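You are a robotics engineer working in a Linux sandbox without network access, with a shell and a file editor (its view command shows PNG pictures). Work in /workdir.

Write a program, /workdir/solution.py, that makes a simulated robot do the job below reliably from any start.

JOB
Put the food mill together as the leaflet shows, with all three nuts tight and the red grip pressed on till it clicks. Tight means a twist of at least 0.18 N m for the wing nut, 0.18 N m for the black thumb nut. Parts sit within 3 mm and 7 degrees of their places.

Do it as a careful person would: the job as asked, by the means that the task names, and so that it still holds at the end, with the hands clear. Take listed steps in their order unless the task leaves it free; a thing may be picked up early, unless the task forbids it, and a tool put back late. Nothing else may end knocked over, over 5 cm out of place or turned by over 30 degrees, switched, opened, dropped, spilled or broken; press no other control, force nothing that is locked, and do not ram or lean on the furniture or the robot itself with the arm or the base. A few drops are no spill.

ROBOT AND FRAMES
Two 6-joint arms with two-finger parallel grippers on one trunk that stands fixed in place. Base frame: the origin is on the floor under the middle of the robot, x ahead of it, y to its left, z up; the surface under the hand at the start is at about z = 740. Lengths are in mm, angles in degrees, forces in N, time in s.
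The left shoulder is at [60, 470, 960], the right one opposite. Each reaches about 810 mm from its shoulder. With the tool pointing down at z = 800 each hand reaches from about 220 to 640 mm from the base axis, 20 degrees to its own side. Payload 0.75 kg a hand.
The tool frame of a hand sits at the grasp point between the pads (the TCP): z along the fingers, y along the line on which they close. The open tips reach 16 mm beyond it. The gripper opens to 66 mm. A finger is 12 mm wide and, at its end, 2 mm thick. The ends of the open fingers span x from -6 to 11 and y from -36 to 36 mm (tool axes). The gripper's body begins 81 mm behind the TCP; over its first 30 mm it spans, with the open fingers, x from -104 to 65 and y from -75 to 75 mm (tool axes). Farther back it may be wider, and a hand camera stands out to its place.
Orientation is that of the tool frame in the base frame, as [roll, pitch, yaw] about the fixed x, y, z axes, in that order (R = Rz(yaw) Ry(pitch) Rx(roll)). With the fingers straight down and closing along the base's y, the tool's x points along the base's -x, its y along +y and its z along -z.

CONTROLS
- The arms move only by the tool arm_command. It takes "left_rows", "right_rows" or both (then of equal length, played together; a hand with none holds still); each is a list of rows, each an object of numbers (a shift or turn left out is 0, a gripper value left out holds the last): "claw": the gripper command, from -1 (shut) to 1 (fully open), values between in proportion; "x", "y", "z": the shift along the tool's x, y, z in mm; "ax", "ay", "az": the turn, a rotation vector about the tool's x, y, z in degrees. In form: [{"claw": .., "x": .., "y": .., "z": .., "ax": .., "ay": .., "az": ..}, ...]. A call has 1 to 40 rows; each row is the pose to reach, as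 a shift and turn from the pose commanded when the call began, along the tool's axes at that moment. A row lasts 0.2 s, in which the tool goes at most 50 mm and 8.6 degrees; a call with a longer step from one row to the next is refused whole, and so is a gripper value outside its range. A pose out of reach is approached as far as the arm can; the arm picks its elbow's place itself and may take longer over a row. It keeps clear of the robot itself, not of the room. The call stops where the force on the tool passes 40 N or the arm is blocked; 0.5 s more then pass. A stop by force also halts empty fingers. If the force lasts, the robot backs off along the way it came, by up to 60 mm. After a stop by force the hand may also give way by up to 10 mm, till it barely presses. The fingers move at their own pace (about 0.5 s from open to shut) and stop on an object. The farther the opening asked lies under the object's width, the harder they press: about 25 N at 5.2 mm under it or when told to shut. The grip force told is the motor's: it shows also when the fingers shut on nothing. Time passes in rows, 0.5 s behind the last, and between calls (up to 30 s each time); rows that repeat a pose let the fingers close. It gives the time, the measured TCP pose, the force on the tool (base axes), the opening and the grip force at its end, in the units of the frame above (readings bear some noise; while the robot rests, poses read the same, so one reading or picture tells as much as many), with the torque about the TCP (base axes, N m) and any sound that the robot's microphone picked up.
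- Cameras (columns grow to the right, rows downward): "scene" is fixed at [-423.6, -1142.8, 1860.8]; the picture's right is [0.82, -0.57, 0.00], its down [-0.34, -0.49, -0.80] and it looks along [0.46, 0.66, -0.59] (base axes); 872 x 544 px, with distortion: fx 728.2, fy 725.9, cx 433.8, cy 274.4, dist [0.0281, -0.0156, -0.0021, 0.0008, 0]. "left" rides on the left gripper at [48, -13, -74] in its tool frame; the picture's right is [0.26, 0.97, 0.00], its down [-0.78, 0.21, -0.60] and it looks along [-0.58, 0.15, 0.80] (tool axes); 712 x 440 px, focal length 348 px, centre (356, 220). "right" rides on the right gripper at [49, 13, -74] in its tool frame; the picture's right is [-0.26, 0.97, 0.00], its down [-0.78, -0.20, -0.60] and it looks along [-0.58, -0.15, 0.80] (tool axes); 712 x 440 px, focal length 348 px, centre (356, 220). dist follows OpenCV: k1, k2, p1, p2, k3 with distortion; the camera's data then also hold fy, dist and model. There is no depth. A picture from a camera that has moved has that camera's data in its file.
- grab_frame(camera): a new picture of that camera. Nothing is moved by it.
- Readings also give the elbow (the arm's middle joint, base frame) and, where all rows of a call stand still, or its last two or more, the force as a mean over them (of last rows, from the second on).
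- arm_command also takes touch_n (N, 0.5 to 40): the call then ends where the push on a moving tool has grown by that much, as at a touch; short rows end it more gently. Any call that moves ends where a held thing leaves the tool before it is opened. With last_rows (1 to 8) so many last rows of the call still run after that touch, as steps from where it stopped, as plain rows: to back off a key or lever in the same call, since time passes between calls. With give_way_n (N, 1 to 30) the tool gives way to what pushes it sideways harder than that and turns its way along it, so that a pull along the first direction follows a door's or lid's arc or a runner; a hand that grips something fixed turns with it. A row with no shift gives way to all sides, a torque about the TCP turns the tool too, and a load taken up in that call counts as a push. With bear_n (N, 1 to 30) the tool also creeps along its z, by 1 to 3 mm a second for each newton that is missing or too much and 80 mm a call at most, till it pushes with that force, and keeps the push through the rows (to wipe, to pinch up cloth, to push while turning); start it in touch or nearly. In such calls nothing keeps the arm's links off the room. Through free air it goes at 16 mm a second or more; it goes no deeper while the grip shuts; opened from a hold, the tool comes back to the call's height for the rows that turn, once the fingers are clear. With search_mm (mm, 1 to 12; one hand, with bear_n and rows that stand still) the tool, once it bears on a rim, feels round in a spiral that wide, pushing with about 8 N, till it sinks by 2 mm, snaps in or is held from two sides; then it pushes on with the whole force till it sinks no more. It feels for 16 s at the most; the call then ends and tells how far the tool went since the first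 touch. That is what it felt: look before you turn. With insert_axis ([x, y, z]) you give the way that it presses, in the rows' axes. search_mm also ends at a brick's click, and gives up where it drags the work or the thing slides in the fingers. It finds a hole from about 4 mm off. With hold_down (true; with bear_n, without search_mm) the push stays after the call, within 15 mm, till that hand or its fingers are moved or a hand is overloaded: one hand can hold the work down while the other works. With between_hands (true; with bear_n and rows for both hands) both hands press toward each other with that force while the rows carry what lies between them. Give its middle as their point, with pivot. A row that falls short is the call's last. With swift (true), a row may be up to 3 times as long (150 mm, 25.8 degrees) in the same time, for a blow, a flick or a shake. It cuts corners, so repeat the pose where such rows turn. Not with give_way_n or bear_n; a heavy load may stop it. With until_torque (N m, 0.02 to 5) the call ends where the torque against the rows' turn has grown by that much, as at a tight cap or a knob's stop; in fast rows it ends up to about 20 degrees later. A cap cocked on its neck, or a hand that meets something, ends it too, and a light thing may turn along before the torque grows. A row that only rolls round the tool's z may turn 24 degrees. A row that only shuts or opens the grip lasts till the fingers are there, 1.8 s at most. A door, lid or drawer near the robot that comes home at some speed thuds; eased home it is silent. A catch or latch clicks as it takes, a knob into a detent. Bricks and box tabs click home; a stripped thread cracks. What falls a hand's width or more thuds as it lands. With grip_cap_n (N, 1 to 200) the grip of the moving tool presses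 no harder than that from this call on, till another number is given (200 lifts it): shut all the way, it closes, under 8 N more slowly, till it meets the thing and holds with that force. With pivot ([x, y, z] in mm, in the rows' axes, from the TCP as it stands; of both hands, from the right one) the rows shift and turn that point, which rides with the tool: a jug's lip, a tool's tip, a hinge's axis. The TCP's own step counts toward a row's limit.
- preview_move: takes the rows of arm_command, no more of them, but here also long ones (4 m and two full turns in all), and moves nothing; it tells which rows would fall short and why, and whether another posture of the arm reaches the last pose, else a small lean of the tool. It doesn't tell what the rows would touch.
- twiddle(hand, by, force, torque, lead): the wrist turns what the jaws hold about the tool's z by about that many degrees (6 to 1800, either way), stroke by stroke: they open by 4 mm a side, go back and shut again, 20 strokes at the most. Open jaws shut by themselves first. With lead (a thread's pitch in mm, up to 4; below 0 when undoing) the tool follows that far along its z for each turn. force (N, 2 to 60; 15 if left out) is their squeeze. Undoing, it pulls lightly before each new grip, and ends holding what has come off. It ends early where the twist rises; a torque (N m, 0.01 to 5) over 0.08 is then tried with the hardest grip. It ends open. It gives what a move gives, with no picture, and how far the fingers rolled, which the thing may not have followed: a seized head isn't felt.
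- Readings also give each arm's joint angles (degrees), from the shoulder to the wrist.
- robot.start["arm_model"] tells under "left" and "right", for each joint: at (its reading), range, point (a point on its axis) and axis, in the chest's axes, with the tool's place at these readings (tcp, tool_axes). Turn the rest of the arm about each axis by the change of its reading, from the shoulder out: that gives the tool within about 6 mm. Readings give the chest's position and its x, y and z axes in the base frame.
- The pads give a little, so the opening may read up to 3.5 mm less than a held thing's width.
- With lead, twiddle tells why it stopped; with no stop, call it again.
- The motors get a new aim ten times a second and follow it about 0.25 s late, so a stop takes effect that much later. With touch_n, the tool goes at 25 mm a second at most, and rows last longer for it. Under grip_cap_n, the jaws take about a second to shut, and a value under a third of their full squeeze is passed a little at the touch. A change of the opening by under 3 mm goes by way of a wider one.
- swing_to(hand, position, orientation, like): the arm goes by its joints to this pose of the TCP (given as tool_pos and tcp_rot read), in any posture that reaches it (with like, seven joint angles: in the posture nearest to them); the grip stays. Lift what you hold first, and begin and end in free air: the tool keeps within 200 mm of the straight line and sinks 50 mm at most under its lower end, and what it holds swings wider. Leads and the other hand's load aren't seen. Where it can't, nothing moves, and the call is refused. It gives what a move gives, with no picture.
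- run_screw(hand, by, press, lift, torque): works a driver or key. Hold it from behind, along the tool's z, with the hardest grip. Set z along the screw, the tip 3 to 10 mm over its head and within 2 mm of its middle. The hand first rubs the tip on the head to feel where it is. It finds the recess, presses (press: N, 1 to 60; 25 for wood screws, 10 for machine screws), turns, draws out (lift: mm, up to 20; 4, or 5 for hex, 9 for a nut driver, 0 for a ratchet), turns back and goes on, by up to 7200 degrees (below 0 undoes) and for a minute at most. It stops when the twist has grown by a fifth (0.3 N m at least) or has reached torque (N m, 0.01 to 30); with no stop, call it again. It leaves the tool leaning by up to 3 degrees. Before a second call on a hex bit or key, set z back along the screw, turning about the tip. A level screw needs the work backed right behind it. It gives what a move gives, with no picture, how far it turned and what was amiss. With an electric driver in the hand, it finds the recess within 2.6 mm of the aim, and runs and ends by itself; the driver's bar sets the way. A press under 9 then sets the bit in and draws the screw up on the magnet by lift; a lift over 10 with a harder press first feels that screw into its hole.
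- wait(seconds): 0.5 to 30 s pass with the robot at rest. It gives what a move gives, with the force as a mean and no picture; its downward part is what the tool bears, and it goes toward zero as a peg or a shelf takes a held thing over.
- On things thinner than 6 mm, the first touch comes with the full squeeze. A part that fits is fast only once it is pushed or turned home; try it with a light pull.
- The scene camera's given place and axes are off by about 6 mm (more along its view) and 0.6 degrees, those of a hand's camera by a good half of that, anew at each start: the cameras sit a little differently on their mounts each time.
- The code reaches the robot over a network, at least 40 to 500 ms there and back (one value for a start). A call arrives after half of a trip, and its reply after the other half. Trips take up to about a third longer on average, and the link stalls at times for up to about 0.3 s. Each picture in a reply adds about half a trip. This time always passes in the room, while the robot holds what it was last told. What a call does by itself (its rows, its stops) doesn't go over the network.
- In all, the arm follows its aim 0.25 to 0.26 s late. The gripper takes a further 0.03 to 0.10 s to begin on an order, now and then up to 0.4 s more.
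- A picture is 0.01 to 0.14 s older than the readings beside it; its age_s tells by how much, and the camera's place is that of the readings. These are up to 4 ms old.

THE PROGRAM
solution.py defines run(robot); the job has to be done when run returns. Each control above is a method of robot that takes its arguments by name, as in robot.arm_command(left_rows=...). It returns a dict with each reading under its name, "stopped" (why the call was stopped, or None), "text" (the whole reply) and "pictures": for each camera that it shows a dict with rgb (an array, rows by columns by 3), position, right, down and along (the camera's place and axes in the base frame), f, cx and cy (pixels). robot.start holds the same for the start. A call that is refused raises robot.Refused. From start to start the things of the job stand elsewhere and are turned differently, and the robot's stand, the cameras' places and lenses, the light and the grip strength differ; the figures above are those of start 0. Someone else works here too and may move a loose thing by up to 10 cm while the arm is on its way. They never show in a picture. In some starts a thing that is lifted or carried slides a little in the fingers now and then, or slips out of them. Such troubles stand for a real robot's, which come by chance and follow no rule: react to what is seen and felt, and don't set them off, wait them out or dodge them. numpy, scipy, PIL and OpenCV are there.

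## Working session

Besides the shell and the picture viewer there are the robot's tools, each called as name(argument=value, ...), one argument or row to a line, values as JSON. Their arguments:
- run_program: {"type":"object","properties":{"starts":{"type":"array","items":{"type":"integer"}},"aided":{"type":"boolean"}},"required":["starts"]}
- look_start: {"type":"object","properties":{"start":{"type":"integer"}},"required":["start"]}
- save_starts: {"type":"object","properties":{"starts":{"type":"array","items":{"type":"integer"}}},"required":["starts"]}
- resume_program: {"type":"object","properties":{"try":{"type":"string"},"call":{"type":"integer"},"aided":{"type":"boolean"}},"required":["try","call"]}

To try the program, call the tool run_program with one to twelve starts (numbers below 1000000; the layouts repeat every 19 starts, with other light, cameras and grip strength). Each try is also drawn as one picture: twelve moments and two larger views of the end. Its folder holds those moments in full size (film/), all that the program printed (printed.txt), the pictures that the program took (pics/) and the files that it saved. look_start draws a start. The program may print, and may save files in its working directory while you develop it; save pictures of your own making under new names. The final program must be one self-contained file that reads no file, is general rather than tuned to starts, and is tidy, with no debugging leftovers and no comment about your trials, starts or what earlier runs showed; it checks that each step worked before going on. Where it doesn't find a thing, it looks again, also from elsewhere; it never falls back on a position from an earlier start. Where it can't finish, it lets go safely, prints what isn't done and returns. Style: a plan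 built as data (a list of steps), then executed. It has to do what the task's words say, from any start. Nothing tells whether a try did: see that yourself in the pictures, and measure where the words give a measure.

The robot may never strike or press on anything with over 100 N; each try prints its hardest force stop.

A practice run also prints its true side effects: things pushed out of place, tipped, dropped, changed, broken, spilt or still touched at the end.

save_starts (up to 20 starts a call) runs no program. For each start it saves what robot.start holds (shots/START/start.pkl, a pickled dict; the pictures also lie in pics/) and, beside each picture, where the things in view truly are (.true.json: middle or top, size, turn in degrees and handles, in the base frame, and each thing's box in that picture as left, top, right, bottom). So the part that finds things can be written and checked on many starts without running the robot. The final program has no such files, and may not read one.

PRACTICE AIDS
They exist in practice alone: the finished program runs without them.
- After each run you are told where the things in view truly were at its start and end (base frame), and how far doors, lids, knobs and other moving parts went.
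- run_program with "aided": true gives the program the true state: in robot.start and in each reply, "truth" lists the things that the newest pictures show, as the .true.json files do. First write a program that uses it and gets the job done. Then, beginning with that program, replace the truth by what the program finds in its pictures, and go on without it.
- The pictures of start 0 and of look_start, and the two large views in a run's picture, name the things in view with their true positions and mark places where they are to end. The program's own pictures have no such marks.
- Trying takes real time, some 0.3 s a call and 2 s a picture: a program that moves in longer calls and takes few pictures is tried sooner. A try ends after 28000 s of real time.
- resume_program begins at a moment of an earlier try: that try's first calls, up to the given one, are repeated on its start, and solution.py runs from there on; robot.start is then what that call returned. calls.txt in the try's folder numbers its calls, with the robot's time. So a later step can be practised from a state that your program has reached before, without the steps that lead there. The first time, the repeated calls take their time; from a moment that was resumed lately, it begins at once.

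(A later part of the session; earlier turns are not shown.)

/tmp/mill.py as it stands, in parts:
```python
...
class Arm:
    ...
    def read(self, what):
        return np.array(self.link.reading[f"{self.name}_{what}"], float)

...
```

```bash
cd /workdir; cat src/e_survey.py src/f_parts.py
```

```text
# ---------------------------------------------------------------- calibration

@dataclass(eq=False)
class Thing:
    name: str
    kind: str
    pose: np.ndarray = None       # in the base frame; None while it is not found or is in a hand
    last_seen: np.ndarray = None
    fitted: bool = False          # whether it has its place in the mill

    @property
    def shape(self):
        return SHAPES[self.kind]

    @property
    def middle(self):
        return apply(self.pose, self.shape.middle)

    @property
    def span(self):
        """The heights of its lowest and its highest point."""
        return np.sort(apply(self.pose, self.shape.corners)[:, 2])[[0, -1]]


VIEW_DOUBT = spread(0.3, 0.07)
STANDING_DOUBT = spread((100, 100, 0.1), (0.03, 0.03, 30))


def stood(pose):
    return frame((*pose[:2, 3], TABLE_Z)) @ turn(Z, heading(pose[:3, 0]))


def scenery(things, but=()):
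    return [(thing.shape, thing.pose) for thing in things if thing.pose is not None and thing not in but]


def fit_mount(arm, views):
    """Shifts the camera on its mount till the fingers' contour lies round what is dark in all these views."""
    bright = np.percentile([view.rgb.max(2) for view in views], 80, axis=0).astype(np.uint8)
    dark = cv2.threshold(bright, 0, 1, cv2.THRESH_BINARY_INV | cv2.THRESH_OTSU)[1]
    for patch in cv2.findContours(dark, cv2.RETR_EXTERNAL, cv2.CHAIN_APPROX_SIMPLE)[0]:
        cv2.fillConvexPoly(dark, cv2.convexHull(patch), 1)
    outside = cv2.distanceTransform(1 - dark, cv2.DIST_L2, 5) - cv2.distanceTransform(dark, cv2.DIST_L2, 5)
    view = views[0]
    contour = np.vstack([view.outline(*finger, past_fingers=False).points for finger in fingers(view.tool, view.opening)])

    def misses(step):
        return np.r_[sampled(outside, view.project(contour - view.tool[:3, :3] @ step)[None])[0], step / 5]

    arm.errors[18:21] += least_squares(misses, np.zeros(3), lambda step: np.transpose(
        [misses(step + axis / 2) - misses(step - axis / 2) for axis in np.eye(3)]), loss="soft_l1").x
    for view in views:
        view.place()


def calibrate(arms, views, things, reaches, by_colour=False):
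    """Fits the arms' errors and the poses of things that stand on the table to all views at once.

    Returns how well each thing was matched.
    """
    doubts = [ARM_DOUBT] * len(arms) + [STANDING_DOUBT] * len(things) + [VIEW_DOUBT] * len(views)
    ends = np.cumsum([len(doubt) for doubt in doubts])
    slots = {owner: slice(end - len(doubt), end) for owner, doubt, end in zip([*arms, *things, *views], doubts, ends)}
    weights = np.concatenate(doubts) ** -2.0
    for reach in reaches:
        offsets = ([arm.errors for arm in arms] + [difference(thing.pose, stood(thing.pose)) for thing in things]
                   + [view.slack for view in views])
        normal, pull = np.diag(weights), -weights * np.concatenate(offsets)
        tallies = {thing: np.zeros(2) for thing in things}
        for view in views:
            hand, tool = fingers(view.tool, view.opening), view.tool[:3, 3]
            targets = [(None, *finger, [other]) for finger, other in zip(hand, hand[::-1])]
            targets += [(thing, thing.shape, thing.pose, scenery(things, but=[thing])) for thing in things]
            for thing, shape, pose, cover in targets:
                outline, middle = view.outline(shape, pose, cover, past_fingers=thing is not None), apply(pose, shape.middle)
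                rows = np.zeros((6, len(weights)))
                rows[:, slots[view.arm]][:, -6:] = -lever(middle - view.eye) @ np.kron(np.eye(2), view.tool[:3, :3])
                if thing is None:
                    matrix, vector, _ = view.measure(outline, middle, min(reach, 3))
                else:
                    matrix, vector, counts = view.measure(outline, middle, reach, by_colour)
                    tallies[thing] += counts
                    rows[:, slots[thing]] = lever(middle - pose[:3, 3])
                    rows[:, slots[view]] = -lever(middle - tool)
                    rows[:, slots[view.arm]] -= lever(middle - tool) @ view.arm.tool_slopes(view.joints)
                blur = np.linalg.inv(np.eye(6) + matrix * np.r_[[0.12] * 3, [0.15 / shape.radius] * 3] ** 2)
                normal += rows.T @ blur @ matrix @ rows
                pull += rows.T @ blur @ vector
        change = np.linalg.solve(normal, pull)
        for arm in arms:
            arm.errors = arm.errors + change[slots[arm]]
        for thing in things:
            thing.pose = nudged(thing.pose, change[slots[thing]])
        for view in views:
            view.slack = view.slack + change[slots[view]]
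            view.place()
    return [share(tally) for tally in tallies.values()]


# ---------------------------------------------------------------- finding things

CELL = 4.0
CELLS = np.stack(np.meshgrid(np.arange(180, 900, CELL), np.arange(-660, 660, CELL), indexing="ij"), -1)


def over_cells(z):
    return np.dstack([CELLS, np.broadcast_to(z, CELLS.shape[:2])])


def at_cells(values, points):
    index = np.rint((points[..., :2] - CELLS[0, 0]) / CELL).astype(int).clip(0, np.array(values.shape) - 1)
    return values[index[..., 0], index[..., 1]]


def distance_from(marked):
    return CELL * cv2.distanceTransform(np.uint8(~marked), cv2.DIST_L2, 5)


def painted(bodies, values):
    """Over the CELLS: the value of the last of these convex bodies that stands over each."""
    image = np.zeros(CELLS.shape[:2], np.float32)
    for corners, value in zip(bodies, values):
        cv2.fillConvexPoly(image, cv2.convexHull(np.int32(np.rint((corners[:, 1::-1] - CELLS[0, 0, ::-1]) / CELL))), value)
    return image


def footprint(things):
    return painted([apply(pose, shape.corners) for shape, pose in things], [1] * len(things)) > 0


def heights(things):
    solids = sorted((apply(pose, solid.corners) for shape, pose in things for solid in shape.solids), key=lambda c: c[:, 2].max())
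    return painted(solids, [corners[:, 2].max() for corners in solids]).clip(TABLE_Z)


def guess_board(views, side):
    """The place on this side where a board covers most blue and least wood."""
    cells = over_cells(TABLE_Z + BOARD_TOP)
    votes = sum(sampled(np.float32(view.grounds[1] - 0.5 * view.grounds[0]), view.project(cells)) * view.shows(cells) for view in views)
    offsets, found = np.mgrid[-50:51, -50:51].transpose(1, 2, 0) * CELL, []
    for yaw in range(0, 180, 6):
        inside = (abs(offsets @ turn(Z, yaw)[:2, :2]) < (105, 155)).all(-1)
        scores = cv2.filter2D(votes, -1, np.float32(inside), borderType=cv2.BORDER_CONSTANT) * (CELLS[..., 1] * side > 0)
        found.append((scores.max(), yaw, *CELLS.reshape(-1, 2)[scores.argmax()]))
    _, yaw, x, y = max(found)
    return frame((x, y, TABLE_Z)) @ turn(Z, yaw)


RIM = Shape(lines=[closed(ring(radius, RIM_Z, 64)) for radius in (93.3, 98)], masses=[lathe((20, 50), (20, 60))], spacing=5)
ON_TABLE = spread((20, 20, 0.7), (0.15, 0.15, 10))


def showing(views, point, count, others=()):
    """The views that show what lies round this point, the nearest first."""
    around = point + grid(15, 15)
    views = [view for view in views if (view.shows(around) & ~hidden(around, view.eye, others)).mean() > 0.7]
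    return sorted(views, key=lambda view: np.linalg.norm(view.eye - point))[:count]


def find_hopper(views, near, half):
    """The rim gives its place, the red handle its rough heading, and the fittings round the rim the fine one."""
    pose, = scan(views, RIM, [frame((*near, TABLE_Z))], grid(half, 5), 5, 1)
    pose = align(views, RIM, pose, ON_TABLE, 4).pose
    handle = np.linspace((125, 0, 108), (165, 0, 108), 5)
    handles = np.array([apply(pose @ turn(Z, yaw), handle) for yaw in range(0, 360, 2)])
    red = sum((sampled(np.float32(view.red), view.project(handles)) * view.shows(handles)).sum(1) for view in views)
    pose = pose @ turn(Z, 2 * np.convolve(np.tile(red, 3), np.ones(5), "same")[180:360].argmax())
    shape, doubt = SHAPES["hopper"], spread((12, 12, 0.7), (0.2, 0.2, 1.5))
    first = align(views, shape, stood(pose), doubt, 4)
    turned, = scan(views, FITTINGS, [first.pose @ turn(Z, yaw) for yaw in np.arange(-8, 8.1, 0.8)], grid(0, 1), 1.5, 1)
    return best_fit([first, align(views, shape, stood(turned), doubt, 1.2)], lead=0.004)


def find_leaflet(views, others):
    poses = [frame((700, 0, TABLE_Z)) @ turn(Z, yaw) for yaw in range(-15, 16, 3)]
    shifts = grid(300, 8)
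    found = scan(views, SHAPES["leaflet"], poses, shifts[abs(shifts[:, 0]) < 150], 8, 3, others)
    return max((align(views, SHAPES["leaflet"], pose, ON_TABLE, 8, others) for pose in found), key=lambda fit: fit.share * fit.length)


def ground(points, boards):
    """The height of the table, or of a board, under each point."""
    on_board = sum((abs(apply(inverse(pose), points)[..., :2]) < (105, 155)).all(-1) for _, pose in boards)
    return TABLE_Z + BOARD_TOP * (on_board > 0)


def clutter(views, boards, others):
    """Over the CELLS: how well the views agree that something lies there, and whether any shows it."""
    cells = over_cells(ground(over_cells(TABLE_Z), boards) + 5)
    odds, total = np.zeros((2, *CELLS.shape[:2]))
    for view in views:
        (brightness, warmth, _), on_board = cv2.split(view.colours()), view.silhouette(boards)
        odd = view.red.copy()
        for area, bare, way in zip((~on_board, on_board), view.grounds, (-1, 1)):
            if (area & bare).sum() > 300:
                odd |= area & ((way * (warmth - np.median(warmth[area & bare])) > 0.27)
                               | (brightness < np.median(brightness[area & bare]) - 0.8))
        edge = grown(on_board, 3) & ~grown(on_board, -5)
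        seen = 1 - (grown(view.silhouette(others), 3) | edge & ~grown(grown(odd, -2), 2))
        weight = view.shows(cells) * 1e7 / np.linalg.norm(cells - view.eye, axis=-1) ** 3
        odds += weight * sampled(np.float32(grown(odd, 1) * seen), view.project(cells))
        total += weight * sampled(np.float32(seen), view.project(cells))
    return odds / (total + 0.05), total > 0.1


def table_top(bare, leaflet):
    """The CELLS of the table, but for those under and behind the leaflet."""
    rows, columns = (np.flatnonzero(bare.sum(axis) * CELL > 150) for axis in (1, 0))
    top = np.zeros(bare.shape, bool)
    top[rows[0] + 1:rows[-1], columns[0] + 2:columns[-1] - 1] = True
    local = apply(inverse(leaflet), over_cells(TABLE_Z))
    return top & ((local[..., 0] < -4) | (abs(local[..., 1]) > 235))


# ---------------------------------------------------------------- the parts

Hold = namedtuple("Hold", "height width yaw step tilts", defaults=[(0, 180)])
Kind = namedtuple("Kind", "period colour footprint tips_up rests holds")

# period: the turn about its axis after which a part looks the same (0: any).  footprint: in mm2.
# tips_up: from how far over it falls back upright.  rests: the ways it can lie, as (tilt, spin about its axis).
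# holds: where on its axis the fingers take it, how wide it is there, from which sides (yaw, then every step),
# and between which tilts it has to lie for that.
KINDS = {
    "disc": Kind(0, "steel", 7800, 12, [(0, 0)], [Hold(11, 13.8, 0, 15)]),
    "paddle": Kind(360, "steel", 6000, 24, [(0, 0)] + [(115, spin) for spin in range(0, 360, 60)],
                   [Hold(62, 11.6, 0, 15), Hold(73, 11.6, 0, 15)]),
    "bar": Kind(180, "steel", 5400, 24, [(0, 0)], [Hold(3.9, 22.2, 0, 180)]),
    "crank": Kind(360, "steel", 1600, 36, [(0, 0), (90, 0), (90, 180), (90, 90), (172, 90)],
                  [Hold(7, 19.8, 0, 180), Hold(12.5, 19.8, 90, 180), Hold(15.5, 19.8, 90, 180)]),
    "grip": Kind(0, "red", 550, 12, [(0, 0), (80, 0), (180, 0)], [Hold(27, 27, 0, 15)]),
    "sleeve": Kind(0, "black", 480, 12, [(0, 0), (90, 0)], [Hold(31, 21.6, 0, 15), Hold(21, 21.6, 0, 15)]),
    "thumb nut": Kind(0, "black", 600, 36, [(0, 0), (92, 0), (180, 0)], [Hold(7.5, 25.5, 0, 15)]),
    "wing nut": Kind(180, "steel", 220, 36, [(0, 0), (121, 0), (90, 25), (90, -25), (45, 90), (180, 0)],
                     [Hold(4.5, 13.8, 0, 180), Hold(10, 31.4, 90, 180), Hold(7, 13.8, 0, 180), Hold(13, 31.4, 90, 180),
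                      Hold(11, 30.6, 65, 180, (70, 110)), Hold(11, 30.6, 115, 180, (70, 110))]),
}
LYING = spread((20, 20, 2), (6, 6, 20))
FOUND = 0.42


def laid(shape, pose, place, boards):
    """The pose with the shape's middle over that place, let down on what lies under it."""
    pose = frame(np.r_[place[:2] - apply(pose, shape.middle)[:2], 0]) @ pose
    points = apply(pose, shape.cloud)
    return shift(z=(ground(points, boards) - points[:, 2]).max()) @ pose


def rested(views, shape, fit, boards, others):
    """The pose of a fit, put right by the way in which the shape comes to rest, as far as the views agree."""
    middle = apply(fit.pose, shape.middle)
    arms = apply(fit.pose, shape.cloud) - middle
    axes = np.c_[np.linalg.svd(arms[:, :2], full_matrices=False)[2], [0, 0]]
    axes /= [[np.sqrt((np.cross(axis, arms) ** 2).sum(1).mean())] for axis in axes]
    steps = grid(3.61, 0.2)[:, :2]
    poses = np.array([laid(shape, frame(axes=rotation(step @ axes)) @ fit.pose, middle, boards) for step in steps])
    rises = carried(poses, shape.middle[None])[:, 0, 2] - middle[2]
    best = (rises + 0.05 * (steps ** 2).sum(1)).argmin()
    calm = align(views, shape, shift(z=-rises[best]) @ poses[best], spread(3, (0.003, 0.003, 3)), 1.5, others)
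    drop = (laid(shape, calm.pose, apply(calm.pose, shape.middle), boards) - calm.pose)[2, 3]
    return shift(z=drop / 2) @ calm.pose if calm.share > 0.8 * fit.share and abs(drop) < 6 else fit.pose


def lies(kind, place, boards):
    """The poses in which a part may lie at that place: at rest, or leaning off the edge of a board."""
    shape, period, rests = SHAPES[kind], KINDS[kind].period, KINDS[kind].rests
    step = int(np.clip(250 / shape.radius, 3, 15))
    poses = [turn(Z, yaw) @ turn(X, slant) @ turn(Z, spin) for slant, spin in rests
             for yaw in range(0, 360 if slant % 180 else max(period, 1), max(step, 10) if slant else step)]
    for _, board in boards:
        local = apply(inverse(board), [*place[:2], TABLE_Z])[:2]
        beyond = abs(local) - (105, 155)
        for way in np.flatnonzero((abs(beyond) < 0.7 * shape.radius + 5) & (beyond.max() < shape.radius)):
            edge = np.cross(Z, board[:3, way] * np.sign(local[way]))
            poses += [turn(edge, lean) @ turn(Z, yaw) for lean in (11, 22, 34, 46) if lean * shape.radius < 1700
                      for yaw in range(0, max(period, 1), max(step, 10))]
    return [laid(shape, pose, place, boards) for pose in poses]


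def has_colour(views, kind, pose):
    red, light = [], []
    for view in views:
        inside = view.silhouette([(SHAPES[kind], pose)]) & ~view.masked
        red.append(view.red[inside])
        light.append(view.rgb[inside].max(1) / np.percentile(view.rgb[::8, ::8].max(2), 75))
    red, light = np.concatenate([[0], *red]).mean(), np.median(np.concatenate([[0.4], *light]))
    return {"red": red > 0.5, "black": light < 0.47, "steel": red < 0.3 and light > 0.32}[KINDS[kind].colour]


def least_share(kind):
    """How much of a part's outline has to be found; less where its colour tells it from the table."""
    return FOUND if KINDS[kind].colour == "steel" else 0.35


def likeliest(fits):
    """The best fit; where there is little between them, one that stands upright."""
    return max(fits, key=lambda fit: fit.share + 0.05 * (tilt(fit.pose) < 6))


def props(kind, place, boards):
    """The poses in which a part may lie at that place if something props it up."""
    shape, period = SHAPES[kind], KINDS[kind].period
    return [laid(shape, turn(Z, yaw) @ turn(X, slant) @ turn(Z, spin), place, boards)
            for slant, yaw in product(range(20, 180, 20), range(0, 360, 12))
            for spin in np.arange(0, max(period, 1), 22.5 / np.sin(np.radians(slant)))]


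def fit_part(views, kind, cells, boards, others, thorough=False):
    """The best fit of a part whose middle lies over one of these cells; None if it has the wrong colour."""
    def fit_among(poses):
        found = scan(views[:3], shape, poses, np.c_[places - place[:2], 0 * places[:, 0]], step, None, others)
        by_tilt = {round(tilt(pose)): pose for pose in found[::-1]}
        found = [pose for pose in found if by_tilt[round(tilt(pose))] is pose]
        starts = [laid(shape, pose, apply(pose, shape.middle), boards) for pose in found[:3] + [by_tilt[min(by_tilt)]]]
        return likeliest([align(views, shape, pose, LYING, step, others) for pose in found[:1] + starts])

    shape, place = SHAPES[kind], np.r_[cells.mean(0), TABLE_Z + 10]
    views = showing(views, place, 4, others)
    if len(views) < 2:
        return None
    step = CELL if shape.radius > 30 else CELL / 2
    places = np.unique(np.round((cells[:, None] + grid(CELL, step)[:, :2]).reshape(-1, 2) / step), axis=0) * step
    places = places[np.linalg.norm(places - place[:2], axis=1) < max(30, np.ptp(cells, axis=0).max() / 2 - 0.3 * shape.radius)]
    fit = fit_among(lies(kind, place, boards))
    if thorough and fit.share < 0.55:
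        propped = fit_among(props(kind, place, boards))
        fit = propped if propped.share > max(fit.share + 0.1, 0.5) else fit
    return fit if has_colour(views, kind, fit.pose) else None


def patches(marked, smallest):
    count, labels = cv2.connectedComponents(np.uint8(marked))
    return [CELLS[labels == label] for label in range(1, count) if (labels == label).sum() * CELL ** 2 >= smallest]


def find_part(views, kind, marked, boards, others, thorough):
    """The best fit of a part among the marked CELLS, or None."""
    area, best = KINDS[kind].footprint, None
    for cells in sorted(patches(marked, 0.3 * area), key=lambda cells: abs(np.log(len(cells) * CELL ** 2 / area))):
        fit = fit_part(views, kind, cells, boards, others, thorough)
        if fit and fit.share > (best.share if best else least_share(kind)):
            best = fit
        if best and best.share > 0.6:
            break
    return best
```

```bash
cd /workdir; cat src/g_bench.py
```

```text
# ---------------------------------------------------------------- moving about and looking

# x, y, z, yaw and pitch of the left hand; the right one mirrors them.
HIGH_VIEWS = [(290, 380, 1060, -5, -5), (420, 340, 1050, -20, -5), (520, 420, 1020, -5, 5), (440, 440, 1030, -95, 0),
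              (430, 230, 1030, -85, 0), (430, 130, 1010, -35, 15), (300, 220, 1010, -105, -5), (520, 250, 1000, -175, -8)]
LOW_VIEWS = [(330, 300, 935, 65, 20), (570, 290, 935, -30, 20), (300, 110, 935, -70, 10), (450, 470, 935, -130, 20)]
PARTS = {"disc": "disc", "paddle": "paddle", "bar": "bar", "crank": "crank", "grip": "grip", "sleeve": "sleeve",
         "thumb nut": "thumb nut", "first wing nut": "wing nut", "second wing nut": "wing nut"}
CLEAR = 15.0
PLAY = np.array([2.0, 2.0, 0.7])


def steady(path):
    return allowed(np.array(path[-1])) and abs(np.diff(path, axis=0)).max(initial=0) < 0.4


class Bench:
    """The two arms, and what is known of the things on the table."""

    def __init__(self, robot):
        self.link = Link(robot)
        self.arms = [Arm(self.link, name) for name in SIDES]
        kinds = {"left board": "board", "right board": "board", "peg": "peg", "leaflet": "leaflet", "hopper": "hopper", **PARTS}
        self.things = {name: Thing(name, kind) for name, kind in kinds.items()}
        self.hopper, self.top = self.things["hopper"], None
        self.random, self.failures, self.shunned = np.random.default_rng(0), 0, []

    def other(self, arm):
        return self.arms[arm is self.arms[0]]

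    def nearest(self, point):
        return min(self.arms, key=lambda arm: np.linalg.norm(point - shoulder(arm.side)))

    def scenery(self, *but):
        return scenery(self.things.values(), but)

    def boards(self):
        return scenery(thing for thing in self.things.values() if thing.kind == "board")

    def uprights(self, *but):
        return scenery((thing for thing in self.things.values() if thing.kind != "board"), but)

    def mill(self):
        return [self.hopper] + [thing for thing in self.things.values() if thing.fitted]

    def loose(self):
        return [self.things[name] for name in PARTS if not self.things[name].fitted]

    def obstacles(self, *but):
        return [TABLE, ROOM] + self.scenery(*but)

    def whim(self, count):
        """Small random costs, so that after a failure things are tried another way."""
        return self.random.uniform(0, min(self.failures, 3), count)

    def dislike(self, tools):
        """A cost for those of the tool poses that lie near one at which something went wrong."""
        return sum(2.0 * (np.linalg.norm(tools[:, :3, 3] - pose[:3, 3], axis=1) < 45)
                   * (np.linalg.norm(tools[:, :3, :3] - pose[:3, :3], axis=(1, 2)) < 0.45) for pose in self.shunned)

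    def route(self, arm, goal, opening):
        """Joint paths that lead up, across and down to the goal, no higher than is needed."""
        start, other = arm.tool(), self.other(arm)
        fixed, levels = self.obstacles() + other.bulk(other.tool()), (start[2, 3], goal[2, 3])

        def free(path, width, margin):
            return steady(path) and all(clearance(arm.bulk(arm.tool_at(joints), width), fixed, margin) >= margin
                                        for joints in path[::-1])

        def way_up(pose, width, level, margin):
            if level <= pose[2, 3]:
                return [arm.joints_for(pose)]
            margin = clearance(arm.bulk(pose, width), fixed, margin + 2) - 2
            ways = [Z] + [-pose[:3, 2]] * int(10 < tilt(pose @ DOWN) < 65) + [Z + 0.3 * spin[:3, 0] for spin in spins(60)]
            paths = (arm.line(pose, arm.drawn_in(frame(way * (level - pose[2, 3]) / way[2]) @ pose)) for way in ways)
            return next(([arm.joints_for(pose)] + path for path in paths if free(path, width, margin)), None)

        for margin, level in product((CLEAR, 5), sorted([max(levels), *min(levels) + np.arange(0, 300, 20)])):
            up = way_up(start, arm.opening, level, margin)
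            down = up and way_up(goal, opening, level, margin)
            if down:
                count = int(abs(down[-1] - up[-1]) @ (550, 550, 450, 200, 200, 100) / 20) + 2
                across = list(np.linspace(up[-1], down[-1], count))
                if free(across, opening, margin):
                    return up[1:], across, down[::-1][1:]
        raise Trouble(f"the {arm.name} hand has no free way")

    def travel(self, arm, goal, opening=None):
        if arm.adrift:
            arm.anchor()
        up, across, down = self.route(arm, goal, arm.opening if opening is None else opening)
        if up:
            arm.follow(up, 22)
        arm.follow(across, 25 if arm.load else 36, opening)
        if down:
            arm.follow(down, 18)

    def park(self, arm):
        place = frame((270, 480 * arm.side, 1080)) @ DOWN
        if np.linalg.norm(difference(arm.tool(), place) / spread(40, 15)) > 1:
            self.travel(arm, place)
            arm.anchor()

    def go(self, arm, goal, opening=None):
        """Takes a hand to the goal, once the other one is out of the way."""
        self.park(self.other(arm))
        self.travel(arm, goal, opening)

    def survey(self, arm, stations):
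        views = []
        for x, y, z, yaw, pitch in stations:
            tool = frame(np.r_[x, y * arm.side, z] + 8 * self.whim(3)) @ pointing(yaw * arm.side, pitch)
            if allowed(arm.joints_for(tool)) and clearance(hand(tool, FULL_OPENING), self.obstacles(), 20) >= 20:
                self.go(arm, tool, FULL_OPENING)
                views.append(arm.look())
        return views

    def views_of(self, point, radius, *but):
        """Close views from two sides of what lies within radius of the point."""
        arm = self.nearest(point)
        arm = self.other(arm) if arm.load else arm
        azimuth, fixed, views = heading(point - shoulder(arm.side)), self.obstacles(), []
        cover = self.uprights(*but)
        for side in (-1, 1) if arm.side * arm.joints()[5] > 0 else (1, -1):
            choices = np.array(list(product(range(20, 160, 20), range(0, 60, 12), 55 + 0.7 * radius + np.array([0, 30, 70, 130]))))
            tools = np.array([frame(point) @ pointing(azimuth, pitch) @ turn(Z, side * roll) @ shift(x=0.4 * back - 18, z=-back)
                              for roll, pitch, back in choices])
            costs = arm.strain(tools) + abs(choices - (60, 0, 0)) @ (1 / 40, 1 / 30, 1 / 30) + self.whim(len(tools))
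            around, eyes = point + grid(0.3 * radius, 0.3 * radius), (tools @ arm.mount())[:, :3, 3]
            costs += sum((40 - angle_between(eyes - point, view.eye - point)).clip(0) / 6 for view in views)
            for tool in tools[cheapest(costs, len(costs))]:
                if (clearance(hand(tool, FULL_OPENING), fixed, CLEAR + 3) >= CLEAR + 3
                        and hidden(around, (tool @ arm.mount())[:3, 3], cover).mean() < 0.3):
                    self.go(arm, tool, FULL_OPENING)
                    views.append(arm.look())
                    break
        return views

    def find_loose(self, views):
        """Checks the loose parts that these views show, and finds those that are missing."""
        boards, standing = self.boards(), self.uprights(*self.loose())
        odds, seen = clutter(views, boards, standing)
        if self.top is None:
            self.top = table_top(seen & (odds < 0.3), self.things["leaflet"].pose)
        marked = cv2.morphologyEx(np.uint8((odds > 0.5) & self.top), cv2.MORPH_OPEN, np.ones((2, 2))) > 0
        for part in self.loose():
            near = showing(views, part.middle, 4, standing) if part.pose is not None else []
            if len(near) > 2:
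                fit = align(near, part.shape, part.pose, LYING, 2, self.scenery(part))
                part.pose, part.last_seen = fit.pose if fit.share > 0.3 else None, part.middle
        for part in self.loose():
            if part.pose is None and all(arm.load is not part for arm in self.arms):
                unclaimed = marked & ~grown(footprint(scenery(self.loose())), 1)
                fit = find_part(views, part.kind, unclaimed, boards, self.uprights(), thorough=part.last_seen is not None)
                part.pose = fit and fit.pose

    def search(self, part):
        """Looks for a part that is not where it was: round its last place first, then all over the table."""
        first, views = self.arms[0], []
        if part.last_seen is not None:
            first = self.nearest(part.last_seen)
            self.find_loose(self.views_of(np.r_[part.last_seen[:2], TABLE_Z], 170, *self.things.values()))
        for arm in (first, self.other(first)):
            if part.pose is None and not arm.load:
                views += self.survey(arm, HIGH_VIEWS + LOW_VIEWS)
                self.refit_mill(showing(views, self.hopper.pose[:3, 3] + RIM_Z * Z, 4))
                self.find_loose(views)
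        if part.pose is None:
            raise Trouble(f"the {part.name} is not to be seen")

    def locate(self, part):
        """Measures from close by how a loose part lies, after searching for it if need be."""
        for _ in range(3):
            if part.pose is None:
                self.search(part)
            views, others = self.views_of(part.middle, part.shape.radius, part), self.scenery(part)
            for view in views:
                view.play = PLAY
            anew = fit_part(views, part.kind, (part.middle + grid(8, CELL))[:, :2], self.boards(), others, self.failures > 0)
            fit = likeliest([align(views, part.shape, part.pose, LYING, 2.5, others)] + [anew] * (anew is not None))
            for view in views:
                view.move(fit.pose @ inverse(*scan([view], part.shape, [fit.pose], grid(4, 1), 1, 1, others)))
            fit = align(views, part.shape, fit.pose, LYING, 1.5, others)
            if fit.share > least_share(part.kind) and has_colour(views, part.kind, fit.pose):
                part.pose = rested(views, part.shape, fit, self.boards(), others)
                return
            part.pose, part.last_seen = None, part.middle
        raise Trouble(f"the {part.name} is not where it seemed to be")

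    def move_mill(self, pose):
        """Takes this as the hopper's pose; what is fitted to it or lies on it goes along."""
        change = pose @ inverse(self.hopper.pose)
        perched = [part for part in self.loose() if part.pose is not None and part.span[0] > TABLE_Z + 30]
        for thing in self.mill() + perched:
            thing.pose = change @ thing.pose

    def fit_mill(self, views, start):
        """Fits the hopper, together with the bar once that lies on it, from this pose."""
        change, bar = start @ inverse(self.hopper.pose), self.things["bar"]
        riders = [(bar.shape, change @ bar.pose)] if bar.fitted else []
        others = [(thing.shape, change @ thing.pose) for thing in self.mill()[1:] if thing is not bar] + self.scenery(*self.mill())
        return align(views, self.hopper.shape, start, spread((3, 3, 1.2), (0.2, 0.2, 0.8)), 2, others, riders=riders)

    def mill_in(self, view):
        """The mill's pose in one view, off by the few millimetres that the arm's posture errs; None if it is not there."""
        known = self.hopper.pose
        fits = [self.fit_mill([view], known)]
        if fits[0].length < 400 or fits[0].length < 800 and fits[0].share < FOUND:
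            return known
        levels = [shift(z=z) @ stood(known) for z in range(-4, 9, 2)]
        starts = scan([view], self.hopper.shape, levels, grid(6, 1.5), 1.5, 4, self.scenery(self.hopper))
        starts += [known @ spin @ shift(x=2.7) @ inverse(spin) for spin in spins(60)]
        fits += [self.fit_mill([view], start) for start in starts]
        scores = [fit.share - np.linalg.norm(difference(fit.pose, known)[:3]) / 100 for fit in fits]
        return fits[np.argmax(scores)].pose if max(scores) > FOUND - 0.02 else None

    def follow_mill(self, view):
        """Makes sure that the mill is where it should be before a hand comes close."""
        pose = self.mill_in(view)
        if pose is None:
            self.seek_mill()
            raise Trouble("the mill was not where it had been")
        self.move_mill(pose)

    def track_swing(self, view, pinch):
        """Follows the hopper as it swings about the place where the fingers pinch its rim."""
        poses = [frame(pinch) @ turn(Z, yaw) @ frame(-pinch) @ self.hopper.pose for yaw in np.arange(-12, 12.1, 0.75)]
        starts = scan([view], self.hopper.shape, poses, grid(4.5, 1.5), 1.5, 3, self.scenery(self.hopper))
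        fit = best_fit([self.fit_mill([view], start) for start in starts])
        if fit.share > FOUND:
            self.move_mill(fit.pose)

    def refit_mill(self, views):
        """Finds the mill again, which may have been pushed or turned, in views that show much of it."""
        pose, others = stood(self.hopper.pose), self.scenery(self.hopper)
        near, = scan(views, RIM, [pose], grid(24, 3), 3, 1)
        near = stood(align(views, RIM, near, ON_TABLE, 3).pose)
        starts = scan(views, FITTINGS, [near @ turn(Z, yaw) for yaw in np.arange(-20, 20, 0.8)], np.zeros((1, 3)), 1.5, 2, others)
        fits = [self.fit_mill(views, start) for start in [pose, near] + starts]
        fit = max(fits, key=lambda fit: fit.share - abs(difference(fit.pose, pose)[5]) / 20)
        if fit.share > FOUND:
            self.move_mill(fit.pose)
        return fit.share > FOUND

    def seek_mill(self):
        """Looks from high up for the mill, which is not where it was."""
        centre = self.hopper.pose[:3, 3] + RIM_Z * Z
        views = self.views_of(centre, 260, *self.things.values())
        if views and not self.refit_mill(views):
            fit = find_hopper(views, centre[:2], 130)
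            if fit.share < 0.3:
                raise Trouble("the hopper is not to be seen")
            self.move_mill(fit.pose)
            self.refit_mill(views)

    def look_at_mill(self, point, radius):
        """Views of what lies round this point of the mill, which is found anew in them."""
        local = apply(inverse(self.hopper.pose), point)
        views = self.views_of(point, radius, *self.mill()[1:], *self.loose())
        if not self.refit_mill(views):
            self.seek_mill()
            views = self.views_of(apply(self.hopper.pose, local), radius, *self.mill()[1:], *self.loose())
            self.refit_mill(views)
        for view in views:
            pose = self.mill_in(view)
            if pose is not None:
                view.move(self.hopper.pose @ inverse(pose))
        return views

    def refit_on_mill(self, views, part, turns=0):
        """Follows a fitted part that has a little play, or may have turned by up to `turns` degrees.

        The crank droops as long as its nut is loose.
        """
        others, pose = self.scenery(part), part.pose
        doubt, droops = spread((0.8, 0.8, 0.3), (0.2, 0.2, 3)), [turn(Y, 0)] + [turn(Y, 3)] * (part.kind == "crank")
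        fits = [best_fit([align(views, part.shape, pose @ droop, doubt, 1.2, others) for droop in droops])]
        if turns and KINDS[part.kind].period:
            poses = [pose @ turn(Z, yaw) @ droop for yaw, droop in product(range(-turns, turns, 2), droops)]
            found = scan(views, part.shape, poses, grid(1, 1), 1.5, 3, others)
            fits += [align(views, part.shape, start, doubt, 1.2, others) for start in found]
        fit = best_fit(fits, lead=0.04)
        if fit.share > 0.25:
            part.pose = flush(fit.pose, pose)

    def check_grip(self, arm):
        """Measures how the load sits in the fingers, in which it may have slid. Gives the view past the load."""
        view, part = arm.look(), arm.load
        if arm.opening < arm.hold.width - 5:
            raise Slipped(f"the {part.name} is gone from the fingers")
        tool, axes, others = view.tool, view.tool[:3, :3], self.scenery()
        firm, loose = spread((0.7, 0.3, 0.7), (0.7, 1.5, 0.7)), spread((2, 0.3, 2), (1.5, 4, 1.5))
        fit = best_fit([align([view], part.shape, tool @ shift(x=x) @ arm.taken, firm, 1.2, others, axes)
                        for x in (0, -2, 2, -4, 4)], lead=0.03)
        slides = [([0], [0], firm), (range(-60, 61, 3), [0], loose), (range(-24, 25, 3), range(-45, 46, 5), loose)]
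        for pitches, yaws, doubt in slides:
            if len(yaws) > 1 and (fit.share > 0.5 or not KINDS[part.kind].period):
                break
            poses = [tool @ turn(Y, pitch) @ arm.taken @ turn(Z, yaw) for pitch, yaw in product(pitches, yaws)]
            found = scan([view], part.shape, poses, grid(9, 1.5)[:, [0, 2, 1]] @ axes.T, 1.5, 3, others)
            slid = best_fit([align([view], part.shape, pose, doubt, 1.5, others, axes) for pose in found])
            turned = np.degrees(np.linalg.norm(difference(slid.pose, fit.pose)[3:]))
            if slid.share > max(fit.share + 0.08 + min(turned / 100, 0.1), 0.3):
                fit, arm.taken = slid, inverse(tool) @ slid.pose
        if fit.share > 0.25:
            arm.grip = inverse(tool) @ fit.pose
        view.cover([(part.shape, tool @ arm.grip)])
        return view


def flush(pose, seat):
    """The pose, set square on the plane of the seat."""
    local = inverse(seat) @ pose
    return seat @ shift(*local[:2, 3]) @ turn(Z, heading(local[:3, 0]))


def cheapest(costs, count):
    order = np.argsort(costs)[:count]
    return order[np.isfinite(costs[order])]
```

```bash
cd /workdir; cat src/h_plan.py
```

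```text
# ---------------------------------------------------------------- choosing grasps and places

Grasp = namedtuple("Grasp", "cost hold pitch pose")
Choice = namedtuple("Choice", "cost index opening")
Way = namedtuple("Way", "cost arm hold start grasp opening target release")
APPROACH, LIFT, HOVER = 35.0, 15.0, 7.0
SPOTS = np.array([frame((x, y, 0)) for x, y in product(range(275, 640, 25), range(-525, 526, 25))])


@cache
def grasps(kind):
    """The tool poses, in the part's frame, at which the fingers can shut on it."""
    found, part = [], [(SHAPES[kind], np.eye(4))]
    for rank, hold in enumerate(KINDS[kind].holds):
        for pitch, beyond in product(range(-175, 176, 7), (8, 5, 3, 2, 1)):
            pose = shift(z=hold.height) @ turn(Z, hold.yaw) @ pointing(0, pitch) @ shift(x=-2.5, z=beyond - 16)
            if (all(clearance(hand(turn(Z, spin) @ pose, hold.width + 4), part, 1) > 0.7 for spin in (0, 180))
                    and clearance(fingers(pose @ shift(z=-2.5), hold.width - 4), part, 1) < 0):
                found.append(Grasp(rank + min(abs(pitch) / 35, 1.5) ** 2 + 1.2 / beyond, hold, pitch, pose))
    return found


def grasps_at(kind, pose):
    """Those of the grasps that suit a part which lies in that pose."""
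    slant = tilt(pose)
    return [grasp for grasp in grasps(kind) if grasp.hold.tilts[0] <= slant <= grasp.hold.tilts[1]]


class Planner:
    """Works out how one part can be moved among the other things; with the mill at `mill`, if that is given."""

    def __init__(self, bench, part, mill=None):
        self.bench, self.part = bench, part
        self.grounds, self.others = [TABLE] + bench.boards(), bench.uprights(part)
        if mill is not None:
            self.others = bench.uprights(part, *bench.mill()) + [(bench.hopper.shape, mill), (WHOLE_MILL, mill)]
        self.floors = cv2.erode(heights(bench.boards()), np.ones((3, 3)))
        self.floors[CELLS[..., 0] < STAND_X] = STAND_Z
        self.tops = heights(bench.boards() + self.others)

    def costs(self, arm, tools, lift=LIFT):
        """What it roughly costs to have the tool at each of these poses, back along its axis, and higher by lift."""
        costs, free = np.full(len(tools), np.inf), np.flatnonzero(tools[:, 2, 2] < 0.6)
        for points, under, margin in ((HAND_CORNERS, self.floors, 0.6), (PALM_POINTS, self.tops, 0)):
            points = carried(tools[free], points)
            free = free[(points[..., 2] > at_cells(under, points) + margin).all(1)]
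        if len(free):
            tools = tools[free]
            poses = np.vstack([tools, tools @ shift(z=-APPROACH), shift(z=lift) @ tools])
            costs[free] = arm.strain(poses).reshape(3, -1).max(0) + 1 + tools[:, 2, 2] + self.bench.dislike(tools)
        return costs

    def roomiest(self, tools, costs, width, lift=LIFT):
        """Of these tool poses, the cheapest at which the hand has room to open, shut and back off."""
        best, others = None, self.others + [ROOM]
        for index, (extra, opening) in product(cheapest(costs, 12), ((0, width + 16), (0.8, width + 8))):
            tool, cost = tools[index], costs[index] + extra
            opened = hand(tool, opening)
            if best and best.cost <= cost or clearance(opened + fingers(tool, width + 2), self.grounds, 1) < 0.6:
                continue
            gap = clearance(opened, others, clearance(fingers(tool, width - 3), others, 5) + 1)
            for part in (0.5, 1):
                for pose in (tool @ shift(z=-part * APPROACH), shift(z=part * lift) @ tool):
                    gap = clearance(hand(pose, opening), others, gap) if gap > 1.5 else gap
            if gap > 1.5 and not (best and best.cost < cost + (6 - gap) / 4):
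                best = Choice(cost + (6 - gap) / 4, index, opening)
        return best

    def takes(self, pose):
        """For each arm and grasp that reach the part at that pose: the grasp from every side, and what each side costs."""
        part = self.part
        starts = [pose] + [pose @ shift(z=2 * part.shape.middle[2]) @ DOWN] * (part.kind in ("sleeve", "bar"))
        for arm, start, grasp in product(self.bench.arms, starts, grasps_at(part.kind, pose)):
            sides = spins(grasp.hold.step) @ grasp.pose
            costs = grasp.cost + self.costs(arm, start @ sides) + self.bench.whim(len(sides))
            if np.isfinite(costs.min()):
                yield arm, start, grasp.hold, sides, costs

    def can_take(self):
        return any(self.roomiest(start @ sides, costs, hold.width) for _, start, hold, sides, costs in self.takes(self.part.pose))

    def carry(self, pose, targets, extras=0.0, lift=LIFT):
        """The best way to take the part from that pose and bring it to one of the targets with one hand, or None."""
        best, rough = None, [(costs.min() + (self.costs(arm, targets @ sides[costs.argmin()], lift) + extras).min(),
                              arm, start, hold, sides, costs) for arm, start, hold, sides, costs in self.takes(pose)]
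        for bound, arm, start, hold, sides, costs in sorted(rough, key=lambda entry: entry[0]):
            if bound > (best.cost - 0.5 if best else 60):
                break
            take = self.roomiest(start @ sides, costs, hold.width)
            if take:
                tools = targets @ sides[take.index]
                put = self.roomiest(tools, self.costs(arm, tools, lift) + extras, hold.width, lift)
                if put and not (best and best.cost < take.cost + put.cost):
                    best = Way(take.cost + put.cost, arm, hold, start, sides[take.index], take.opening,
                               targets[put.index], put.opening)
        return best

    def resting_places(self, rest, keep_off=False):
        """The poses in which the part may be set down in that attitude, and what each costs."""
        shape, on_board = self.part.shape, footprint(self.bench.boards())
        level = np.maximum(distance_from(on_board), distance_from(~on_board))
        room = distance_from(~self.bench.top | keep_off | footprint(self.others))
        poses = (SPOTS[:, None] @ spins(30) @ grounded(shape, rest)).reshape(-1, 4, 4)
        poses[:, 2, 3] += at_cells(self.floors, poses[:, :3, 3])
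        points = carried(poses, shape.cloud[::len(shape.cloud) // 60 + 1])
        free = at_cells(room, points).min(1)
        usable = (at_cells(level, points).min(1) > 10) & (free > 16)
        return poses[usable], (50 - free[usable]).clip(0) / 20

    def onward_costs(self, rest, poses, seats, lift):
        """Roughly what it would cost to bring the part from each of these poses, all in that attitude, to its seat."""
        best, lying = np.full(len(poses), 25.0), grounded(self.part.shape, rest)
        deepest = {(grasp.hold, grasp.pitch, spin): grasp for grasp in grasps_at(self.part.kind, rest)[::-1]
                   for spin in range(0, 360, max(grasp.hold.step, 90))
                   if apply(lying @ turn(Z, spin) @ grasp.pose, HAND_CORNERS)[:, 2].min() > 0.7}
        for arm, ((_, _, spin), grasp) in product(self.bench.arms, deepest.items()):
            side = turn(Z, spin) @ grasp.pose
            end = self.costs(arm, seats @ side, lift).min()
            if tilt(rest) > 1:
                end = min(end, 9 if abs(grasp.pitch) < KINDS[self.part.kind].tips_up + 50 else 9 + abs(grasp.pitch) / 15)
            if np.isfinite(end):
                best = np.minimum(best, grasp.cost + end + self.costs(arm, poses @ side))
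        return best

    def relay(self, seats=None, lift=LIFT, keep_off=False):
        """The best way to set the part down elsewhere: off the `keep_off` CELLS, or where it is easier to bring to its seat."""
        part, options = self.part, []
        for extra, rest, settles in ways_to_rest(part):
            if any(option.cost < extra + 8 for option in options):
                break
            poses, costs = self.resting_places(rest, keep_off)
            if not len(poses) or self.carry(part.pose, poses[::7]) is None:
                continue
            lying = poses @ inverse(grounded(part.shape, rest)) @ grounded(part.shape, settles)
            onward = 0 * costs if seats is None else self.onward_costs(settles, lying, seats, lift)
            costs = extra + costs + onward + np.linalg.norm(poses[:, :2, 3] - part.pose[:2, 3], axis=1) / 400
            for _ in range(5):
                good = cheapest(costs + self.bench.random.uniform(0, 6, len(costs)), 500)
                way = self.carry(part.pose, poses[good], costs[good]) if len(good) else None
                if way is None:
                    break
                apart = np.linalg.norm(poses - way.target, axis=(1, 2))
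                following = seats is None or self.carry(lying[apart.argmin()], seats, lift=lift)
                options.append(way if following else way._replace(cost=way.cost + 8))
                if following:
                    break
                costs[apart < 30] = np.inf
        return min(options, key=lambda option: option.cost, default=None)


def grounded(shape, rest):
    """The shape in that attitude, with its middle over the origin and its lowest point level with it."""
    return shift(*-apply(rest, shape.middle)[:2], -apply(rest, shape.corners)[:, 2].min()) @ rest


def ways_to_rest(part):
    """How a part may be set down: the cost, the attitude in which it is let go, and the one in which it comes to rest."""
    kind, now = KINDS[part.kind], tilt(DOWN if part.pose is None else part.pose)
    for slant in range(0, kind.tips_up + 1, 12):
        yield (slant > 0) + slant / 12, turn(X, slant), np.eye(4)
    for slant, spin in kind.rests[1:]:
        rest = turn(X, slant) @ turn(Z, spin)
        if slant < now + 15:
            yield 5, rest, rest
        if slant < now - 45 and kind.period < 360:
            yield 6, turn(X, 20) @ rest, rest


FEET = np.array([(85 * x, 85 * y, 0) for x in (-1, 1) for y in (-1, 1)])
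HANDLE = np.linspace((100, 0, 0), (175, 0, 0), 4)


def slid(pose, steps):
    """The pose after each of these steps on the table (x, y and degrees)."""
    angles = np.radians(steps[..., 2]) + np.arctan2(pose[1, 0], pose[0, 0])
    poses = np.zeros((*angles.shape, 4, 4)) + stood(pose)
    poses[..., :2, 3] += steps[..., :2]
    poses[..., :2, :2] = np.moveaxis([[np.cos(angles), -np.sin(angles)], [np.sin(angles), np.cos(angles)]], (0, 1), (-2, -1))
    return poses


def upright_strain(arm, points):
    tools = np.zeros((len(points), 4, 4)) + pointing(-40 * arm.side)
    tools[:, :3, 3] = points
    return arm.strain(tools)


def slides(bench, steps):
    """The hopper's paths for these steps; whether its feet keep to bare table; and, by part, whether it is in the way."""
    def nears(points, marked, limit):
        room = at_cells(distance_from(marked), points)
        return (room < np.minimum(room[:, :1] - 2, limit)).any((1, 2))

    paths, moving = slid(bench.hopper.pose, steps[:, None] * np.linspace(0, 1, 13)[:, None]), steps.any(1)
    feet, handles, blocked = carried(paths, FEET), carried(paths, HANDLE), {}
    uneven = ~bench.top | footprint(bench.boards())
    free = ~nears(feet, uneven, 16) & ((at_cells(distance_from(uneven), feet[:, -1]).min(1) >= 16) | ~moving)
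    for part in bench.loose():
        if part.pose is not None:
            marked, top = footprint(scenery([part])), part.span[1] - TABLE_Z
            blocked[part] = (nears(feet, marked, 18) | nears(handles, marked, 24 * (top > 85))
                             | nears(paths[..., None, :3, 3], marked, min(45 + 0.75 * top, 125) * (top > 34)))
    return paths, free, blocked


def reach_cost(arm, points):
    """What it costs to lean the hand as far as it must to reach these points."""
    beyond = np.linalg.norm(points[:, :2] - shoulder(arm.side)[:2], axis=1) - 570
    return (beyond.clip(0, 170) / 115) ** 2


def plan_hopper(bench, reluctance, shunned):
    """Where the hands can work on the hopper: the first stretch of the way there, the place, and the parts in the way.

    reluctance is what it costs to move it at all; it is kept away from the shunned poses.
    """
    ranges = range(-220, 141, 10), range(-160, 161, 10), range(-90, 91, 10)
    steps = np.array(list(product(*ranges)), float)
    goals, moved = slid(bench.hopper.pose, steps), np.hypot(*steps[:, :2].T)
    costs = steps.any(1) * (2 + moved / 140 + abs(steps[:, 2]) / 70 + 0.5 * ((moved > 45) | (abs(steps[:, 2]) > 25)))
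    centres, *studs = carried(goals, np.array([(0, 0, 170), (0, STUD_Y, 165), (0, -STUD_Y, 165)])).swapaxes(0, 1)
    for points in (centres, *studs):
        costs += 1.5 * np.minimum(*(upright_strain(arm, points) for arm in bench.arms))
    for part in bench.loose():
        if part.pose is not None:
            arm = bench.nearest(part.middle)
            costs += 0.5 * sum(reach_cost(arm, points) for points in (studs if part.kind == "wing nut" else [centres]))
            costs += (200 - np.linalg.norm(centres[:, :2] - part.middle[:2], axis=1)).clip(0, 70) / 35
            if part.kind == "bar":
                costs += 0.5 * np.min([arm.strain(goals @ shift(z=160) @ pointing(yaw, pitch) @ shift(z=-14)) + (pitch / 35) ** 2
                                       for yaw in (90, -90) for pitch in range(0, 29, 7)], axis=0).clip(None, 12)
    nearby = gaussian_filter(costs.clip(None, 25).reshape(*map(len, ranges)), (0.5, 0.5, 0.35)).ravel()
    costs = np.where(steps.any(1), np.maximum(costs, nearby) + reluctance, costs)
    for pose in shunned:
        costs[(abs(goals - pose)[:, :2] < (0.35, 0.35, 1, 30)).all((1, 2))] += 20
    steps, costs = steps[np.isfinite(costs)], costs[np.isfinite(costs)]
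    (paths, free, blocked), moving = slides(bench, steps), steps.any(1)
    costs = np.where(free, costs + 2 * sum(blocked.values()) + moving * bench.whim(len(steps)) / 2, np.inf)
    for best in cheapest(costs, 40):
        for path in (paths[best], paths[best, :9], paths[best, :6]) if moving[best] else [paths[best, :1]]:
            if len(path) == 1 or plan_drag(bench, path):
                return path, paths[best, -1], [part for part in blocked if blocked[part][best]]
    raise Trouble("there is no place for the hopper within reach")


def plan_parking(bench, part):
    """A path for the hopper that leaves a hand room to take the part."""
    steps = np.array(list(product(range(-150, 151, 30), range(-120, 121, 30), range(-60, 61, 30))), float)
    paths, free, blocked = slides(bench, steps)
    apart = np.linalg.norm(paths[:, -1, :2, 3] - part.middle[:2], axis=1)
    costs = np.hypot(*steps[:, :2].T) / 80 + abs(steps[:, 2]) / 50 + (260 - apart).clip(0) / 25 + bench.whim(len(steps))
    for path in paths[cheapest(np.where(free & ~np.any(list(blocked.values()), axis=0), costs, np.inf), 40)]:
        if plan_drag(bench, path) and Planner(bench, part, path[-1]).can_take():
            return path
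    raise Trouble(f"no hand can take the {part.name} as it lies")


def plan_drag(bench, path):
    """The arm, and its grasp on the rim, that slide the hopper along the path; or None."""
    options, mill = [], bench.mill()
    for arm, angle, flip in product(bench.arms, (30, 45, 60, 120, 135, 150, 180, 210, 225, 240, 300, 315, 330), (90, -90)):
        grasp = turn(Z, angle) @ shift(x=91, z=105) @ turn(Y, 33) @ pointing(flip)
        tools = np.vstack([path[:1] @ grasp @ shift(z=-50), path @ grasp, path[-1:] @ grasp @ shift(z=-50)])
        options.append((arm.strain(tools).max() + bench.whim(1)[0], arm, grasp, tools))
    for cost, arm, grasp, tools in sorted(options, key=lambda option: option[0]):
        if (np.isfinite(cost) and steady([arm.joints_for(tool) for tool in tools])
                and all(clearance(hand(tool, 40), bench.obstacles(*mill), 10) >= 10 for tool in tools)
                and all(clearance(hand(tool, 40), scenery(mill, [bench.hopper]) + [ROOM], 4) >= 4 for tool in tools[:2])):
            return arm, grasp
    return None


def plan_post(bench, arm, turning):
    """A pose of the shut hand in the way of the crank, clear of the other hand as it turns at `turning`; or None."""
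    choices = np.array(list(product(range(0, 360, 10), range(-60, 61, 15), (78, 70), (0, 180))))
    tools = np.array([stood(bench.hopper.pose) @ turn(Z, angle) @ shift(x=54, z=136) @ pointing(180 + skew, pitch)
                      @ turn(Z, flip) @ shift(x=-2.5, z=-16) for angle, skew, pitch, flip in choices])
    costs = (np.maximum(arm.strain(tools), arm.strain(shift(z=60) @ tools)) + (choices[:, 1] / 50) ** 2
             + (78 - choices[:, 2]) / 10 + choices[:, 3] / 180 + bench.whim(len(tools)))
    for tool in tools[cheapest(costs, 400)]:
        if (clearance(hand(tool, 0), [(TURNING_HAND, turning)], 8) >= 8
                and all(clearance(hand(shift(z=z) @ tool, 0), bench.obstacles(), 6) >= 6 for z in (0, 20, 40))):
            return tool
    return None
```

```bash
cd /workdir; cp -r src /tmp/src_043; cp -r src data/src_043; cat dev/ed.py; cat > /tmp/unused.py <<'EOF'
import ast,glob,collections,re
s=''.join(open(f).read() for f in sorted(glob.glob('/workdir/src/*.py')))
t=ast.parse(s)
names=collections.Counter()
for n in ast.walk(t):
    if isinstance(n,ast.Name) and isinstance(n.ctx,ast.Load): names[n.id]+=1
    if isinstance(n,ast.Attribute) and isinstance(n.ctx,ast.Load): names[n.attr]+=1
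top=set()
for n in t.body:
    if isinstance(n,(ast.FunctionDef,ast.ClassDef)):
        top.add(n.name)
        if not names[n.name]: print('unused',n.name)
        if isinstance(n,ast.ClassDef):
            for m in n.body:
                if isinstance(m,ast.FunctionDef) and not names[m.name] and not m.name.startswith('__'): print('unused method',m.name)
    if isinstance(n,ast.Assign):
        for x in ast.walk(n):
            if isinstance(x,ast.Name) and isinstance(x.ctx,ast.Store):
                top.add(x.id)
                if not names[x.id]: print('unused const',x.id)
    if isinstance(n,(ast.Import,ast.ImportFrom)):
        for a in n.names:
            if not names[a.asname or a.name]: print('unused import',a.name)
for n in ast.walk(t):
    if isinstance(n,ast.Attribute) and isinstance(n.ctx,ast.Store) and not names[n.attr]: print('attr never read',n.attr)
    if isinstance(n,ast.FunctionDef):
        loads={x.id for x in ast.walk(n) if isinstance(x,ast.Name) and isinstance(x.ctx,ast.Load)}
        stores={x.id for x in ast.walk(n) if isinstance(x,ast.Name) and isinstance(x.ctx,ast.Store)}|{a.arg for a in n.args.args}
        for v in stores-loads-{'_','self'}: print('unused local',n.name,v)
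        for v in stores&top: 
            if v not in('x','y','z'): print('shadow',n.name,v)
EOF
python /tmp/unused.py
```

```text
def sub(f,a,b,n=1):
    f='/workdir/src/'+f+'.py' if '/' not in f else f
    s=open(f).read(); assert s.count(a)>=1,(f,a); assert n!=1 or s.count(a)==1,(f,a,s.count(a)); open(f,'w').write(s.replace(a,b))
def fn(f,name,new,indent=''):
    import re
    f='/workdir/src/'+f+'.py'
    s=open(f).read()
    m=re.search(r'^%sdef %s\(.*?(?=^\n+%s\S|^\n+\S|\Z)'%(indent,name,indent),s,re.S|re.M); assert m,name
    open(f,'w').write(s[:m.start()]+new.strip('\n')+'\n'+s[m.end():] if new else s[:m.start()]+s[m.end():].lstrip('\n'))
unused run
shadow shoulder side
shadow forward side
shadow backward side
shadow ring radius
shadow lathe radius
shadow arc radius
shadow rod radius
shadow finger_shape side
shadow fingers side
shadow clearance between
shadow in_the_way radius
shadow grid heights
unused local scan score
shadow slackness side
shadow calibrate hand
shadow guess_board side
shadow lies spin
shadow props spin
shadow grasps spin
shadow ways_to_rest spin
shadow lower spin
shadow inspect spin
shadow stand_hopper in_the_way
shadow route spin
shadow views_of radius
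shadow views_of side
shadow mill_in spin
shadow look_at_mill radius
shadow check_grip slid
shadow check_grip slides
shadow carry take
shadow onward_costs spin
shadow onward_costs side
shadow way_up spin
```

```bash
cd /workdir; ls runs/043_start183 runs/043_start183/film | head -50; ls runs | tail -20
```

```text
runs/043_start183:
calls.txt
film
film.png
ov
pics
printed.txt
solution.py
state0.pkl
state1.pkl
state10.pkl
state11.pkl
state12.pkl
state2.pkl
state3.pkl
state4.pkl
state5.pkl
state6.pkl
state7.pkl
state8.pkl
state9.pkl
trace.txt

runs/043_start183/film:
00_0s.png
01_37s.png
02_79s.png
03_165s.png
04_232s.png
05_324s.png
06_446s.png
07_616s.png
08_809s.png
09_1005s.png
10_1179s.png
11_1362s.png
038_start172
038_start173
038_start174
038_start175
039_start169
040_start169
041_start169
042_start169
043_start176
043_start177
043_start178
043_start179
043_start180
043_start181
043_start182
043_start183
043_start184
043_start185
043_start186
043_start187
```

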